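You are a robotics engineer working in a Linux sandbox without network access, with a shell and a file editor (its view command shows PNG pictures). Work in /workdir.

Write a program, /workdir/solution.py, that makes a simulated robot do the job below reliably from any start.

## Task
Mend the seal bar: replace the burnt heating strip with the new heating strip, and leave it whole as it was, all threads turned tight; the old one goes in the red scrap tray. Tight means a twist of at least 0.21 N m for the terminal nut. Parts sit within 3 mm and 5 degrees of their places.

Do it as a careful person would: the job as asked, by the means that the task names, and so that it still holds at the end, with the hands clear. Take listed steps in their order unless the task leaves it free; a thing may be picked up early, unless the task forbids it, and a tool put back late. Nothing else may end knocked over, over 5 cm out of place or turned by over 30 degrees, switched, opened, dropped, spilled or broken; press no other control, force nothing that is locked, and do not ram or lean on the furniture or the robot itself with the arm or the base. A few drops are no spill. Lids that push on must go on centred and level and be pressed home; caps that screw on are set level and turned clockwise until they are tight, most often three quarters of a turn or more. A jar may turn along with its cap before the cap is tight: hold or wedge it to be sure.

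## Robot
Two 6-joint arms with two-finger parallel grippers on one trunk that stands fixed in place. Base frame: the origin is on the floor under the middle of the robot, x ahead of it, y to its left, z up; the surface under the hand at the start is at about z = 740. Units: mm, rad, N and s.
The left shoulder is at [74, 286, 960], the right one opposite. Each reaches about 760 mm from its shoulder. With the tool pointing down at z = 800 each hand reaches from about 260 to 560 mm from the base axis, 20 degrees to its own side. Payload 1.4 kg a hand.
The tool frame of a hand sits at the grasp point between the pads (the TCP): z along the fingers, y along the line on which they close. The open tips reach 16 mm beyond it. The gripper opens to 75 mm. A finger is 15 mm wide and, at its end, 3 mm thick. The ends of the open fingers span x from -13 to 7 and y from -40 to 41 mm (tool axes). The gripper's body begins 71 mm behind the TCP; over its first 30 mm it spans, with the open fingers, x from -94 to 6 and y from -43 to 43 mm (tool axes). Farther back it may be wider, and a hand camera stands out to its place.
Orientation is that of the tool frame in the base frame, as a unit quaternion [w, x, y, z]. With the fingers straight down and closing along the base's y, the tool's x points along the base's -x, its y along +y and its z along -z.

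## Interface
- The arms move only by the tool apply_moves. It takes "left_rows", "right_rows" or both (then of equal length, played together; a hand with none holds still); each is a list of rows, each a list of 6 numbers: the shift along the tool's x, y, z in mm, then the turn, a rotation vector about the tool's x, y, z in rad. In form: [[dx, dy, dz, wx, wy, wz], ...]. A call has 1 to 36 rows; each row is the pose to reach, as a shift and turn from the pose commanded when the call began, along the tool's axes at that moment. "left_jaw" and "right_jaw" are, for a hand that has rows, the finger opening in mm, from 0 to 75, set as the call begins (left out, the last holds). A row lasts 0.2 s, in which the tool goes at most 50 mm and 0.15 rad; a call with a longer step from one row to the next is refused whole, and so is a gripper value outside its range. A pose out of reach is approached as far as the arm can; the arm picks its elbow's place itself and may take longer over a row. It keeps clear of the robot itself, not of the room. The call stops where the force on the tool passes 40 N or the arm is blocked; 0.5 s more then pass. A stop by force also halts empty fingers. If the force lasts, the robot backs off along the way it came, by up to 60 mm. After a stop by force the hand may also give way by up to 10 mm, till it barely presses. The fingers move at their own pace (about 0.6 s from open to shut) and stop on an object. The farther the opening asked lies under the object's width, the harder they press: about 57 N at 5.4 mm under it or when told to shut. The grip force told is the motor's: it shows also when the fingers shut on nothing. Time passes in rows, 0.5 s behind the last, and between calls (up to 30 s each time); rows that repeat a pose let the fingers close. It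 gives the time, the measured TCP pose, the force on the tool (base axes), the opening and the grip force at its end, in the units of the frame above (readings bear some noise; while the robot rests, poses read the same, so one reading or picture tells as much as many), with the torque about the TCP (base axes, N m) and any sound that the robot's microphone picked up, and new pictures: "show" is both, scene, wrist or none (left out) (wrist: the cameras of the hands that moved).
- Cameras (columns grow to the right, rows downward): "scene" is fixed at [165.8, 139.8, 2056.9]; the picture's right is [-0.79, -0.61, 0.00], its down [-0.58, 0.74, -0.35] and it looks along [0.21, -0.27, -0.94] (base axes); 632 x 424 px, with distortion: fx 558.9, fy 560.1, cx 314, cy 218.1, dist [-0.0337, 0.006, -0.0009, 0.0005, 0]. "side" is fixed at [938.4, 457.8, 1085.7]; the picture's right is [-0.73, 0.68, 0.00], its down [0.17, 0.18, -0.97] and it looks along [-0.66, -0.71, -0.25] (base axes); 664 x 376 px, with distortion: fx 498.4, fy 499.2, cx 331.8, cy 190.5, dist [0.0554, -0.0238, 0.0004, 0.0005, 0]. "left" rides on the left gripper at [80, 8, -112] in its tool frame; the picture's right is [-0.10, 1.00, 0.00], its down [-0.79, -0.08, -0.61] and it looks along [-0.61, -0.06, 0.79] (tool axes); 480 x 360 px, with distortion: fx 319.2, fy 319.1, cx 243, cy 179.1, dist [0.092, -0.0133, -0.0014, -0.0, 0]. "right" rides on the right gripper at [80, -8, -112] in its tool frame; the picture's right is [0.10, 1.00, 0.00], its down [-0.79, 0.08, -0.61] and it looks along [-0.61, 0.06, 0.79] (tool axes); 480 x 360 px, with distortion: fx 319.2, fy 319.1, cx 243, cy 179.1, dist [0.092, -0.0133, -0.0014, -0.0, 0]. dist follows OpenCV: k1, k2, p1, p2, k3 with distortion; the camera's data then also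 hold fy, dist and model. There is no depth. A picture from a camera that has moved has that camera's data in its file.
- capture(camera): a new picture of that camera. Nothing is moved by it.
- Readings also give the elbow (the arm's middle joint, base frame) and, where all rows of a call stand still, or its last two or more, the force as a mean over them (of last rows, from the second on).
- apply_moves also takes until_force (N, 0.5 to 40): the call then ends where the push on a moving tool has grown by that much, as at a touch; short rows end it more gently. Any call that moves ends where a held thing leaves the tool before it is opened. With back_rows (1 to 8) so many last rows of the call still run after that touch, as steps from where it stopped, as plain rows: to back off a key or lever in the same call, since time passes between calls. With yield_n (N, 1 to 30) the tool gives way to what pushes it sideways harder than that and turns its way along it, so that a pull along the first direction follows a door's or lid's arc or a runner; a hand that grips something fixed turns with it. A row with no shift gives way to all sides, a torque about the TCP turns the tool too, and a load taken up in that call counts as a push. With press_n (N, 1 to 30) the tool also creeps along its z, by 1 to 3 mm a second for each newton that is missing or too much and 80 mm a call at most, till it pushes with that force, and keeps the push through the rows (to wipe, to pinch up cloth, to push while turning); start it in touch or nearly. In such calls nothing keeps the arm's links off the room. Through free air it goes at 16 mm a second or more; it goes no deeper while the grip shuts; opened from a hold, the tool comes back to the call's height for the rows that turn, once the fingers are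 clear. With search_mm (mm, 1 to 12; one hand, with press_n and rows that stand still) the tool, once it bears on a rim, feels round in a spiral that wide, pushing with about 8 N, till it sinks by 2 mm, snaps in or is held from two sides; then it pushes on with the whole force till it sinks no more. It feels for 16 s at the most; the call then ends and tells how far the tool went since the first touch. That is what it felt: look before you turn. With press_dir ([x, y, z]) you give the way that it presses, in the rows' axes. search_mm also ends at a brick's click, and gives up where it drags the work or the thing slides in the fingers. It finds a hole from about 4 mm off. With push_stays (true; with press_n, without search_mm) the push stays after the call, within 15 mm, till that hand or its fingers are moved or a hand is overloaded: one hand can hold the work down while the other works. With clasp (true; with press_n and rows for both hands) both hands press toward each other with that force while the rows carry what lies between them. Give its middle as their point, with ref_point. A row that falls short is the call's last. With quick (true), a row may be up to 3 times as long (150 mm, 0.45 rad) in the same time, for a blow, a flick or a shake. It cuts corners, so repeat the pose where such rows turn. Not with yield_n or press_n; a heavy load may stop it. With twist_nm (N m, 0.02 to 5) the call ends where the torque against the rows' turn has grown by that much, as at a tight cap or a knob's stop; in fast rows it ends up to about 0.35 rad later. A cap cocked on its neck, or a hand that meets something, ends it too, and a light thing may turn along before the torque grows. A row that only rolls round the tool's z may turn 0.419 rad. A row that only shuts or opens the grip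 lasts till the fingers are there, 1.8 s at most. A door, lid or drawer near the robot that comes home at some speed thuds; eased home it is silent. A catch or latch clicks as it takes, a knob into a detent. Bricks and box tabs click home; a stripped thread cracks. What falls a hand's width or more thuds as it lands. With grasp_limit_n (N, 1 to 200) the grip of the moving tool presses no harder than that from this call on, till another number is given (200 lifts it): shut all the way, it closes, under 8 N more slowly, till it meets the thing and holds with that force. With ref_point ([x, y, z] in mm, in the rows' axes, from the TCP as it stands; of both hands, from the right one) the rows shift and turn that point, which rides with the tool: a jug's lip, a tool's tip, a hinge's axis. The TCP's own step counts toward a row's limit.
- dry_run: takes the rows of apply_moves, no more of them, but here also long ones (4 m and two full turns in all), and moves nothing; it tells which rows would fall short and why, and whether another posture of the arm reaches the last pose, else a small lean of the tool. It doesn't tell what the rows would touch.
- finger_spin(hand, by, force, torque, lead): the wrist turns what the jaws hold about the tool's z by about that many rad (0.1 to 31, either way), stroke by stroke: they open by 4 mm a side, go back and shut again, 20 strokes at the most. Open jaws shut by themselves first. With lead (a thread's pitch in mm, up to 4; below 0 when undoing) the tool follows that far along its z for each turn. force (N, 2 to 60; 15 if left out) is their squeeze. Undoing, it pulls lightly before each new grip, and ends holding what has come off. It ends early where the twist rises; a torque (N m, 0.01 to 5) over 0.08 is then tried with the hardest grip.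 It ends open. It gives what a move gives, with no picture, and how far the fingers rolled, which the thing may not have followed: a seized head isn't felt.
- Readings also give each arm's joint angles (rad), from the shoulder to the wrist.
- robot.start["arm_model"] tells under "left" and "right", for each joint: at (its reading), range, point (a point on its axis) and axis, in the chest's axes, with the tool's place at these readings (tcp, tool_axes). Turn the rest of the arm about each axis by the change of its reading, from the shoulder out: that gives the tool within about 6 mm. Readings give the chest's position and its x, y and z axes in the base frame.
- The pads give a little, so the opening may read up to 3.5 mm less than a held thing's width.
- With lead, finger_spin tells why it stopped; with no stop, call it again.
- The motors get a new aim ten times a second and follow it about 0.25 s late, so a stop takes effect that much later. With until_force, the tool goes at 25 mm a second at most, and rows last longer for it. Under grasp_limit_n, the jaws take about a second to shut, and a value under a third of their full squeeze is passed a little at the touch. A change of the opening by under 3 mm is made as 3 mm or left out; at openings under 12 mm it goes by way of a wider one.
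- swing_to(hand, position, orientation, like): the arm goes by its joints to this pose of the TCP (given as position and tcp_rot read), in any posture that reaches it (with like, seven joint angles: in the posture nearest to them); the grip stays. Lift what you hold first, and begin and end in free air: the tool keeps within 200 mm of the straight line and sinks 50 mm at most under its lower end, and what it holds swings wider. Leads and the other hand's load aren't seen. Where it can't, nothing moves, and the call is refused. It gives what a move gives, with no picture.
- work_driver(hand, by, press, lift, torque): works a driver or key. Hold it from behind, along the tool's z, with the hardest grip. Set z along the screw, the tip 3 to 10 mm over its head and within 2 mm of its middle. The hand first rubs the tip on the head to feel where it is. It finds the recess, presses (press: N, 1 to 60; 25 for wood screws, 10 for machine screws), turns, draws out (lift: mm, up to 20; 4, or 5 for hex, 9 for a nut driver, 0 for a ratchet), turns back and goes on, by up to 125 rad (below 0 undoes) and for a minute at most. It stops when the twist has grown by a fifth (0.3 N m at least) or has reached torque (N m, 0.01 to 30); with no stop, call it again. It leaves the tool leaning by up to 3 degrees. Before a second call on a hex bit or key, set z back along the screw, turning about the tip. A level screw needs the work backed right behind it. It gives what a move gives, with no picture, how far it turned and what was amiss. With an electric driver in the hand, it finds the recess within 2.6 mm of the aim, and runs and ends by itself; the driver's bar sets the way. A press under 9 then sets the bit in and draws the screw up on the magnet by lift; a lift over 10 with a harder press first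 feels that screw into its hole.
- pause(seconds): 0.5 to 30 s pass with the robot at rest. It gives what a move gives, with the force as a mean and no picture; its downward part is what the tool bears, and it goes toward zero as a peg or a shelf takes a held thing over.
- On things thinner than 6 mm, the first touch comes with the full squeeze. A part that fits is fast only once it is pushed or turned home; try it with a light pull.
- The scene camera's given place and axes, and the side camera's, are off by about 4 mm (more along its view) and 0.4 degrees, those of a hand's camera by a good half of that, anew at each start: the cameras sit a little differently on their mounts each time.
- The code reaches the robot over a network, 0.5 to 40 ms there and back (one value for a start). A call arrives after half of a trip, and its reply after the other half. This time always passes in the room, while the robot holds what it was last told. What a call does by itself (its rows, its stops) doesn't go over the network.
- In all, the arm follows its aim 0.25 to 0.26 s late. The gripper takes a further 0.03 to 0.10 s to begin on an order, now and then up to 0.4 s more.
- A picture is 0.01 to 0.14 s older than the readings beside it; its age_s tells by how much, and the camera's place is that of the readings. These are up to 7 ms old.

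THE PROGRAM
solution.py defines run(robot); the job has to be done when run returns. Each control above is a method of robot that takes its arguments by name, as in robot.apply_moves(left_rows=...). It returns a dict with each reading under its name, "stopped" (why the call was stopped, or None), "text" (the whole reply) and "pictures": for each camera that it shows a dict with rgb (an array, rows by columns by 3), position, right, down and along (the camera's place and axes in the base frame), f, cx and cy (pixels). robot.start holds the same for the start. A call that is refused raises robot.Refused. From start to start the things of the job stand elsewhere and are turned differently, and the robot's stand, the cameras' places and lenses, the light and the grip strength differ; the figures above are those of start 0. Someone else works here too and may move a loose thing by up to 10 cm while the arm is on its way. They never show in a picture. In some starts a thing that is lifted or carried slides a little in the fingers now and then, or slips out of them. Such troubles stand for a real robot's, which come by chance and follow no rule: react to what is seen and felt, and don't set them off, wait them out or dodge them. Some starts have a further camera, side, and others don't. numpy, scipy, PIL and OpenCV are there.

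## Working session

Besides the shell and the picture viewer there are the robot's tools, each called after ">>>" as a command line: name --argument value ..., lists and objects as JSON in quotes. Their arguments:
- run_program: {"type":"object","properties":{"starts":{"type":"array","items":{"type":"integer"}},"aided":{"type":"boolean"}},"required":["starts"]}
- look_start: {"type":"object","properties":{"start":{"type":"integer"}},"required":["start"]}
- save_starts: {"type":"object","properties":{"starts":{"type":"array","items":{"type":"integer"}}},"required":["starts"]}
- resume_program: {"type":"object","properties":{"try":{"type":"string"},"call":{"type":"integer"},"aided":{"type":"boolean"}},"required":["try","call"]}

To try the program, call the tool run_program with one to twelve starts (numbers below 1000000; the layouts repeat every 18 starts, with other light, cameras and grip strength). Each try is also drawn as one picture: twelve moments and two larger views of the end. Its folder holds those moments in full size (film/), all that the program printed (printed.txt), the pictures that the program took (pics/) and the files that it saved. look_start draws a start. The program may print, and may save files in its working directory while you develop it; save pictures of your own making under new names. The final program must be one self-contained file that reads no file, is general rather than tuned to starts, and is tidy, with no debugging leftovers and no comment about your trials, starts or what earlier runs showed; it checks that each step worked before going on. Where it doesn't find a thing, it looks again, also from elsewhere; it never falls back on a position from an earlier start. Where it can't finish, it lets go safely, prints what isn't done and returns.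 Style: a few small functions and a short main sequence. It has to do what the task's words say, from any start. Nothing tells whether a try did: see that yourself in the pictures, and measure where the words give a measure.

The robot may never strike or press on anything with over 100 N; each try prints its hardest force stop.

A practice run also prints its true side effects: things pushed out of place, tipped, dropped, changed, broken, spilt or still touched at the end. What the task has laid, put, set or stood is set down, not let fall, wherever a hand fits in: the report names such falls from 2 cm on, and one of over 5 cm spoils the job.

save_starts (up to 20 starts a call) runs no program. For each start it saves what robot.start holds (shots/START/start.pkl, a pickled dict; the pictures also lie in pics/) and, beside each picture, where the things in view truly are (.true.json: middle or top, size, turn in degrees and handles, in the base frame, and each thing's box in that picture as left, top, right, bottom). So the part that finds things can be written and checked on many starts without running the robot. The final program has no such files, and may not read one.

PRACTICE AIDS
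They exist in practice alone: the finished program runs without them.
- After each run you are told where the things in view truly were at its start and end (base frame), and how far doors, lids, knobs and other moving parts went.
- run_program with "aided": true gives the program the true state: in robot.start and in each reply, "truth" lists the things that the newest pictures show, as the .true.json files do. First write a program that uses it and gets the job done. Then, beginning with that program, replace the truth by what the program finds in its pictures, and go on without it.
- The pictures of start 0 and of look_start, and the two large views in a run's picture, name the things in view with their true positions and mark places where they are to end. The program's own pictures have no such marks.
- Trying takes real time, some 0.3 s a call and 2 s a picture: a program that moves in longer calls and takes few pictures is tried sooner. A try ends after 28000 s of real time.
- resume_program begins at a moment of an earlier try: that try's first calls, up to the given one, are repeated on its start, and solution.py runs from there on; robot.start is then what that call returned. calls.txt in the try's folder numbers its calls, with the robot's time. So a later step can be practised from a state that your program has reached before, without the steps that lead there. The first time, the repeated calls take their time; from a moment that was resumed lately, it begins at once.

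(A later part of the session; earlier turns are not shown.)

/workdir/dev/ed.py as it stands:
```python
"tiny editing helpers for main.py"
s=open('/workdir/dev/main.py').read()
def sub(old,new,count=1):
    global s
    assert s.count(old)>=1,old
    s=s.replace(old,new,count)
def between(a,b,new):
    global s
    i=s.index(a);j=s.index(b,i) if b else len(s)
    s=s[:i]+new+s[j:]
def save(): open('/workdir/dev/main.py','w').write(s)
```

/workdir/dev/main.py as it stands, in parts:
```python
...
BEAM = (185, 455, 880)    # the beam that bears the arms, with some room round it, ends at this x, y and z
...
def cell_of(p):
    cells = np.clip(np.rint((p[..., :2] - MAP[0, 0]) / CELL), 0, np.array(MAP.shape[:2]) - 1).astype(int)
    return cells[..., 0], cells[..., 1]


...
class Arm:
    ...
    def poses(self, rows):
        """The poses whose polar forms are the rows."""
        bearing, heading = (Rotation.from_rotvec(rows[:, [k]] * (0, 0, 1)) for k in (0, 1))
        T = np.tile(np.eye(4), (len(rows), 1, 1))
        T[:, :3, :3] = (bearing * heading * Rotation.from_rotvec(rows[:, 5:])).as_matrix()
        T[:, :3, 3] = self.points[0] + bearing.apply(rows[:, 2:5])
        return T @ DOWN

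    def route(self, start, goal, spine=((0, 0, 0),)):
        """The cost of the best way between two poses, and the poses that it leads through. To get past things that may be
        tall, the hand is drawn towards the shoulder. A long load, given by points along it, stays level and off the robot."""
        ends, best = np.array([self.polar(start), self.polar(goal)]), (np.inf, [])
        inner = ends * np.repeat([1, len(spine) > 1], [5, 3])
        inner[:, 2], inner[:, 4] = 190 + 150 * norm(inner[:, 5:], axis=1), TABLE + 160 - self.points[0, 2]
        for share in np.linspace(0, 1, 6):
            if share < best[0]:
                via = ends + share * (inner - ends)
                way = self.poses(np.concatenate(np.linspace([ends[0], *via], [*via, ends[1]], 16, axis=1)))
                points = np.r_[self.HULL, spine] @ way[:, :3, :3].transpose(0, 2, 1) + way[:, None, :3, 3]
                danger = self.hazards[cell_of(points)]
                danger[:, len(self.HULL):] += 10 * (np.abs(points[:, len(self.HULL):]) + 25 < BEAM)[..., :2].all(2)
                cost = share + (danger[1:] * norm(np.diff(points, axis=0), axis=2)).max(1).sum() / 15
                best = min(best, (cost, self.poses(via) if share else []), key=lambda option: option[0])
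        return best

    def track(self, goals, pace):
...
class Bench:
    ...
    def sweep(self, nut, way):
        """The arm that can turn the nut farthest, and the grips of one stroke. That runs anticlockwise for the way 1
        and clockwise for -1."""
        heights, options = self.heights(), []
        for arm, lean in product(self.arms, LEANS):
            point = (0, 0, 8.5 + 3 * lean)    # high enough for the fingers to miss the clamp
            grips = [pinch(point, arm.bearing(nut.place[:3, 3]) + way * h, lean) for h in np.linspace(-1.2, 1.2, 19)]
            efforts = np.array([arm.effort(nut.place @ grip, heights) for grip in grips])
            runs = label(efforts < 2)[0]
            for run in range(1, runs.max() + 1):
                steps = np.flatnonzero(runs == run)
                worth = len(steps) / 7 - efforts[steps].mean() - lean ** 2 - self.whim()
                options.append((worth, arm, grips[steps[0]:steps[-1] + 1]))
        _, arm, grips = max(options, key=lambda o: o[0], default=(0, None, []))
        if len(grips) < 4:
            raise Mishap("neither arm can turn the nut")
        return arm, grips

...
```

View /workdir/view/hand.png

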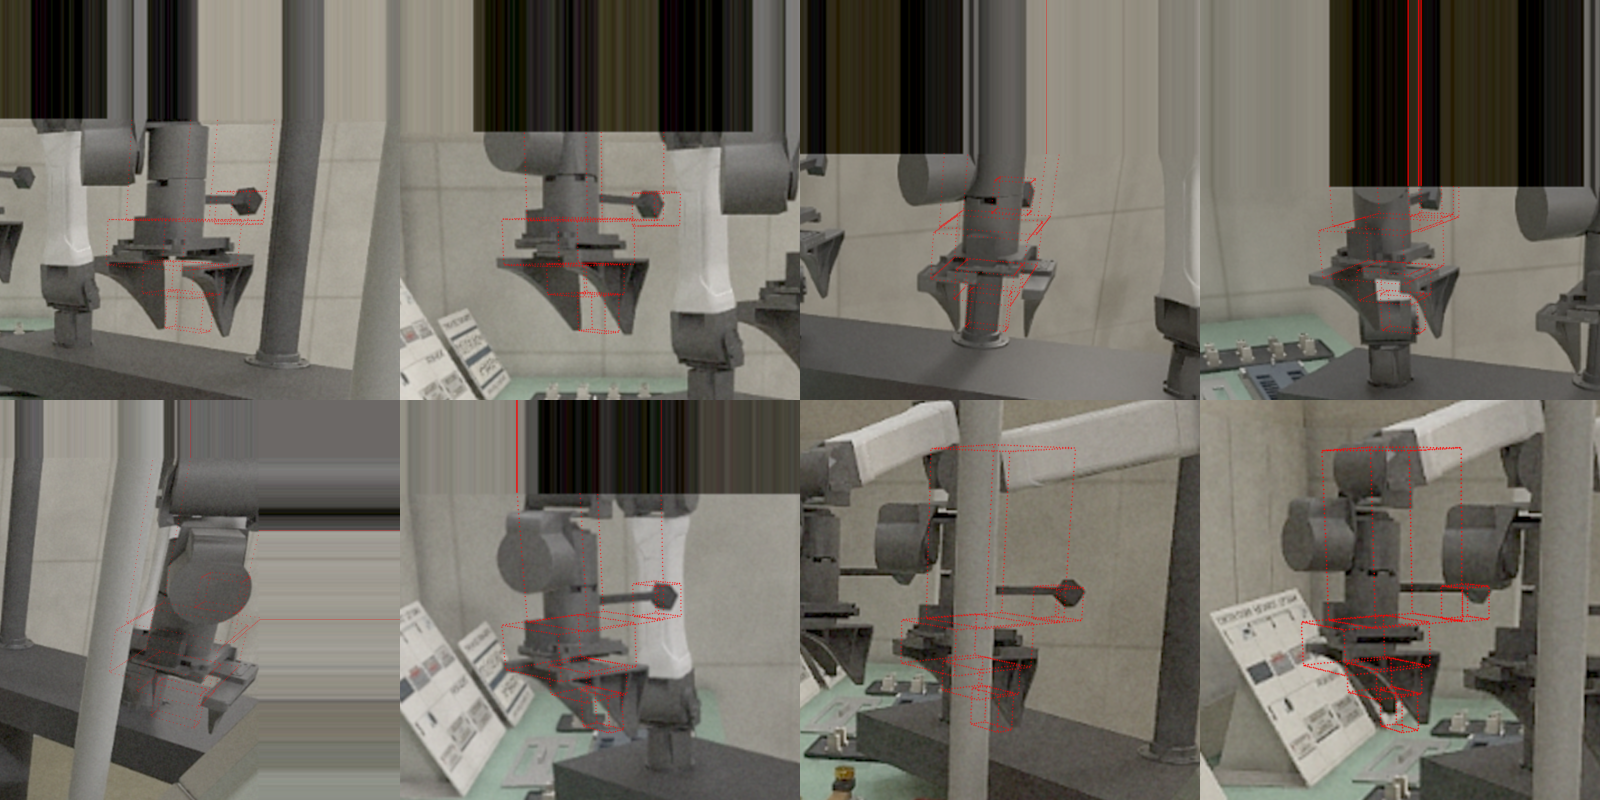

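```bash
cd /workdir/dev; cat > e1.py <<'X'
from ed import *
sub('''        for share in np.linspace(0, 1, 6):
            if share < best[0]:
                via = ends + share * (inner - ends)
                way = self.poses(np.concatenate(np.linspace([ends[0], *via], [*via, ends[1]], 16, axis=1)))
                points = np.r_[self.HULL, spine] @ way[:, :3, :3].transpose(0, 2, 1) + way[:, None, :3, 3]
                danger = self.hazards[cell_of(points)]
                danger[:, len(self.HULL):] += 10 * (np.abs(points[:, len(self.HULL):]) + 25 < BEAM)[..., :2].all(2)
                cost = share + (danger[1:] * norm(np.diff(points, axis=0), axis=2)).max(1).sum() / 15
                best = min(best, (cost, self.poses(via) if share else []), key=lambda option: option[0])
        return best
''','''        for share in np.linspace(0, 1, 6):
            via = ends + share * (inner - ends)
            way = self.poses(np.concatenate(np.linspace([ends[0], *via], [*via, ends[1]], 16, axis=1)))
            points = np.r_[self.HULL, spine] @ way[:, :3, :3].transpose(0, 2, 1) + way[:, None, :3, 3]
            if share > best[0] or share and (np.abs(points[:, len(self.HULL):, :2]) + 25 < BEAM[:2]).all(2).any():
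                break
            cost = share + (self.hazards[cell_of(points[1:])] * norm(np.diff(points, axis=0), axis=2)).max(1).sum() / 15
            if cost < best[0]:
                best = cost, self.poses(via) if share else []
        return best
''')
sub("runs = label(efforts < 2)[0]","runs = label(efforts < max(2, self.attempt))[0]")
save()
X
python e1.py; grep -n "FITS" -B3 -A6 dbg.py | sed -n 1,32p; grep -h -o "load [0-9.]*/[0-9.]*([^)]*)" ../runs/04[4-8]*/dbg.txt ../runs/05*/dbg.txt | awk -F'[(| )]' '{x=$3;z=$5; if (x*x+z*z>9) print}' | tr '\n' ';' | sed 's/load //g' | cut -c1-3500
```

```text
31-    def truths(s,*names):
32-        r=[l['r'] for l in s.log if 'truth' in l['r'] and l['r'].get('pictures')]
33-        return [(t['name'][:9],t.get('centre'),t.get('yaw'),t.get('tilt')) for t in r[-1]['truth'] if 'centre' in t and any(n in t['name'] for n in names)] if r else ''
34:OUT=None;R=None;last={};FITS=[]
35-SOLIDS={'jig':'JIG','seal bar':'BAR','scrap tray':'TRAY','strip rest':'REST','new strip':'NEW_STRIP','burnt strip':'OLD_STRIP','cover':'COVER','end clamp':'CLAMP','terminal nut':'NUT','palm':'PALM','stand':'STAND'}
36-def slim(p): return (p.name+('' if p.name!='finger' else '+' if p.solids[0].corners[:,1].max()>1 else '-'),p.place.copy())
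37-def fat(name,place): return Part(name,main.FINGERS[1 if name[-1]=='+' else -1] if name.startswith('finger') else getattr(main,SOLIDS[name]),place)
38-def records(run):
39-    log={l['n']:l['r'] for l in pickle.load(open(f'/workdir/runs/{run}/log.pkl','rb'))}
40-    for f in pickle.load(open(f'/workdir/runs/{run}/fits.pkl','rb')):
--
52-@patch(main,'fit')
53-def _(old,view,movers,*a,**k):
54-    r=old(view,movers,*a,**k);last.setdefault('fits',[]).append((movers[0].name,r[1]))
55:    FITS.append(dict(n=R.n if R else 0,place=view.place.copy(),movers=[slim(p) for p in movers],others=[slim(p) for p in a[0]],args=a[1:],kw=k,result=r));return r
56-@patch(main,'search')
57-def _(old,view,movers,*a):
58-    rs=list(old(view,movers,*a));say('  search',movers[0].name,' | '.join('%.2f %s %.1f'%(w,(m@movers[0].place)[:3,3],yaw_of(m@movers[0].place)) for w,m in rs));return rs
59-@patch(main,'likely_places')
60-def _(old,view,movers,odds,backdrop=None):
61-    rs=list(old(view,movers,odds,backdrop))
--
83-def _(old,B,part):
84-    try: return old(B,part)
85-    finally:
86:        fs=[f for f in FITS[-2:] if f['movers'][0][0]==part.name]
87-        say('  far end',' | '.join('%.2f %s'%(f['result'][1],carry(inv(part.place)@f['result'][0]@part.place,(part.tail,0,0))-(part.tail,0,0)) for f in fs))
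88-@patch(Arm,'picture')
89-def _(old,A):
90-    m=A.mount;old(A);last['view']=v=A.view
91-    if not A.errors.errors: say('  fingers %.2f'%last['fits'][-1][1],six(gap(A.mount,m)))
92-    return v
0.52/0.67(-2.1 0.1 2.5|-0.1 2.1 -0.0);0.49/0.67(-1.6 0.1 4.0|0.1 -2.2 0.1);0.53/0.69(-3.0 0.2 2.0|0.0 -1.6 0.1);0.47/0.70(-3.3 0.2 -1.5|0.1 -8.4 0.0);0.53/0.78(2.1 0.1 2.9|-0.0 8.8 0.1);0.47/0.68(-4.0 0.1 -2.9|0.1 -9.8 -0.0);0.50/0.71(3.0 0.1 3.6|0.1 8.3 0.1);0.55/0.82(-0.7 0.1 3.4|-0.1 1.0 0.2);0.48/0.68(-1.1 0.1 2.9|0.0 0.8 0.1);0.52/0.71(-1.4 0.2 3.0|0.1 -1.1 0.1);0.55/0.83(-1.5 -0.2 4.8|0.1 0.2 -0.1);0.39/0.61(-2.5 0.3 3.2|-0.0 2.1 -0.0);0.45/0.63(-3.2 -0.2 4.4|0.1 -1.9 0.0);0.53/0.71(-1.8 0.2 3.8|0.1 -1.2 -0.0);0.44/0.70(-1.8 0.2 3.7|-0.0 -0.5 0.1);0.61/0.81(-2.0 0.2 2.7|-0.0 1.4 0.0);0.56/0.73(-0.4 -0.0 3.1|-0.1 -1.6 0.2);0.46/0.71(-1.0 0.2 4.3|0.0 -1.6 0.1);0.50/0.68(-1.5 -0.2 6.0|0.0 -3.1 -0.2);0.52/0.71(-2.9 -0.2 3.8|-0.0 -3.8 0.0);0.61/0.82(-2.3 0.2 3.6|-0.0 -1.3 0.0);0.51/0.79(-1.2 0.1 3.5|-0.1 1.3 0.0);0.56/0.79(-1.8 -0.3 4.3|-0.0 -1.5 -0.1);0.51/0.66(-1.7 0.1 3.8|0.1 -1.4 0.1);0.47/0.67(-1.5 0.2 4.0|0.1 -1.2 0.2);0.41/0.69(-2.7 0.3 4.0|0.0 1.2 -0.0);0.45/0.64(-2.7 0.3 2.4|0.0 2.1 0.0);0.51/0.83(-0.8 0.2 5.5|0.0 -2.4 0.1);0.39/0.82(2.2 0.2 2.2|0.0 -6.5 0.1);0.51/0.81(-0.7 0.2 5.6|-0.0 -1.9 0.1);0.52/0.67(-2.5 -0.1 2.7|0.0 -3.8 -0.0);0.52/0.76(-2.4 0.1 3.4|0.1 -1.7 0.0);0.47/0.64(-1.5 -0.0 4.0|-0.0 -1.4 -0.0);0.48/0.71(-3.3 -0.1 4.0|0.0 -3.8 0.0);0.47/0.78(-0.7 0.2 5.6|-0.0 -2.1 0.1);0.59/0.75(-1.6 0.3 4.0|0.1 -2.0 0.1);0.21/0.56(-7.1 -0.0 14.8|-0.1 -0.0 -0.4);0.20/0.57(0.5 0.1 13.0|-0.1 -0.0 -0.1);0.56/0.78(-1.3 -0.1 3.6|0.0 -2.2 -0.0);0.54/0.80(-2.6 -0.1 4.2|-0.1 -2.2 0.2);0.51/0.70(-2.8 0.2 3.2|0.1 -3.4 -0.0);0.50/0.68(-3.2 0.2 3.5|0.0 -3.2 -0.0);0.49/0.70(-1.5 0.1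 -3.3|0.0 -11.2 0.1);0.57/0.85(2.1 0.1 4.3|0.1 9.6 0.0);0.50/0.78(-1.0 0.2 4.9|0.1 -2.6 0.0);0.48/0.65(-2.1 0.2 4.4|0.1 -2.6 -0.0);0.44/0.61(-3.1 0.3 4.0|0.1 -3.2 -0.0);0.49/0.65(-2.4 0.5 5.8|0.1 -0.0 0.0);0.54/0.70(-0.9 0.1 4.5|-0.0 -0.0 0.1);0.64/0.83(-2.1 0.3 3.6|0.0 -1.4 -0.1);0.54/0.69(-1.7 0.4 3.7|0.1 0.0 0.2);0.55/0.80(-2.1 0.1 2.5|-0.0 1.8 0.0);0.45/0.61(-3.1 0.2 3.1|0.1 -2.5 0.0);0.57/0.74(-2.7 0.2 -2.5|0.1 -7.8 -0.0);0.56/0.72(1.7 0.0 3.2|0.0 7.4 0.0);0.48/0.71(-2.3 0.1 4.0|0.1 -1.1 -0.0);0.47/0.71(-1.3 0.3 4.6|0.0 -3.5 0.1);0.49/0.75(-1.3 0.3 4.8|-0.0 -1.7 0.2);0.55/0.71(-3.0 -0.1 3.3|0.0 -4.1 -0.0);0.54/0.70(-2.2 -0.1 3.8|-0.1 -1.5 -0.1);0.49/0.80(-1.8 -0.1 4.6|-0.0 -1.3 0.1);0.57/0.74(-2.6 0.3 3.1|0.1 -3.7 -0.0);0.51/0.73(-3.6 -0.1 5.1|-0.1 -3.8 -0.0);0.57/0.72(-2.5 0.2 -2.2|0.1 -7.6 -0.1);0.57/0.84(2.0 0.0 2.5|0.1 7.7 -0.1);0.62/0.87(-1.3 0.2 3.8|0.0 -2.0 0.0);0.54/0.84(-1.3 0.2 3.1|-0.1 1.5 -0.0);0.60/0.81(-2.0 -0.1 2.7|0.0 1.3 -0.0);0.40/0.60(-3.0 0.2 3.9|0.1 -2.0 -0.0);0.39/0.72(-0.8 0.3 6.0|0.1 -1.2 0.2);0.60/0.76(-2.8 0.3 2.6|0.1 -3.2 -0.0);0.51/0.72(-2.2 -0.1 3.1|0.0 2.5 0.0);0.43/0.75(-2.6 -0.1 4.5|0.0 1.3 -0.0);0.51/0.71(-1.5 0.2 4.0|0.0 -1.7 0.1);0.52/0.81(-0.4 -0.2 5.2|0.0 -3.5 -0.0);0.09/0.67(8.3 -0.4 23.0|0.2 0.2 1.5);0.56/0.78(-1.4 -0.2 4.5|0.0 -2.7 -0.1);0.43/0.59(-3.0 0.3 3.8|0.1 -3.4 -0.0);0.51/0.78(-1.0 -0.2 3.3|-0.0 1.6 0.0);0.64/0.83(1.2 -0.0 3.3|0.0 -3.6 0.0);0.13/0.72(-3.2 0.0 -6.1|0.2 6.3 -0.2);0.55/0.71(-2.1 -0.2 2.4|-0.1 -3.9 -0.0);0.48/0.65(-2.7 0.2 4.6|0.1 -2.0 0.0);0.56/0.85(-2.5 0.2 4.7|0.1 -2.0 -0.0);0.44/0.60(-1.6 0.2 3.4|-0.0 4.0 -0.0);0.52/0.71(-2.7 -0.2 3.3|-0.0 -3.8 0.0);0.64/0.88(-2.2 0.3 4.0|0.1 -0.6 -0.1);0.49/0.80(-2.4 0.2 4.2|0.0 1.4 -0.0);0.59/0.85(-1.2 -0.1 3.2|-0.0 1.5 0.0);0.51/0.70(-2.5 0.1 3.6|0.1 -1.6 0.0);0.59/0.81(-1.5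 0.2 4.1|0.1 -1.3 0.0);0.52/0.70(-2.6 0.3 3.6|0.1 -3.9 0.0);0.54/0.70(-2.3 -0.2 3.6|-
```

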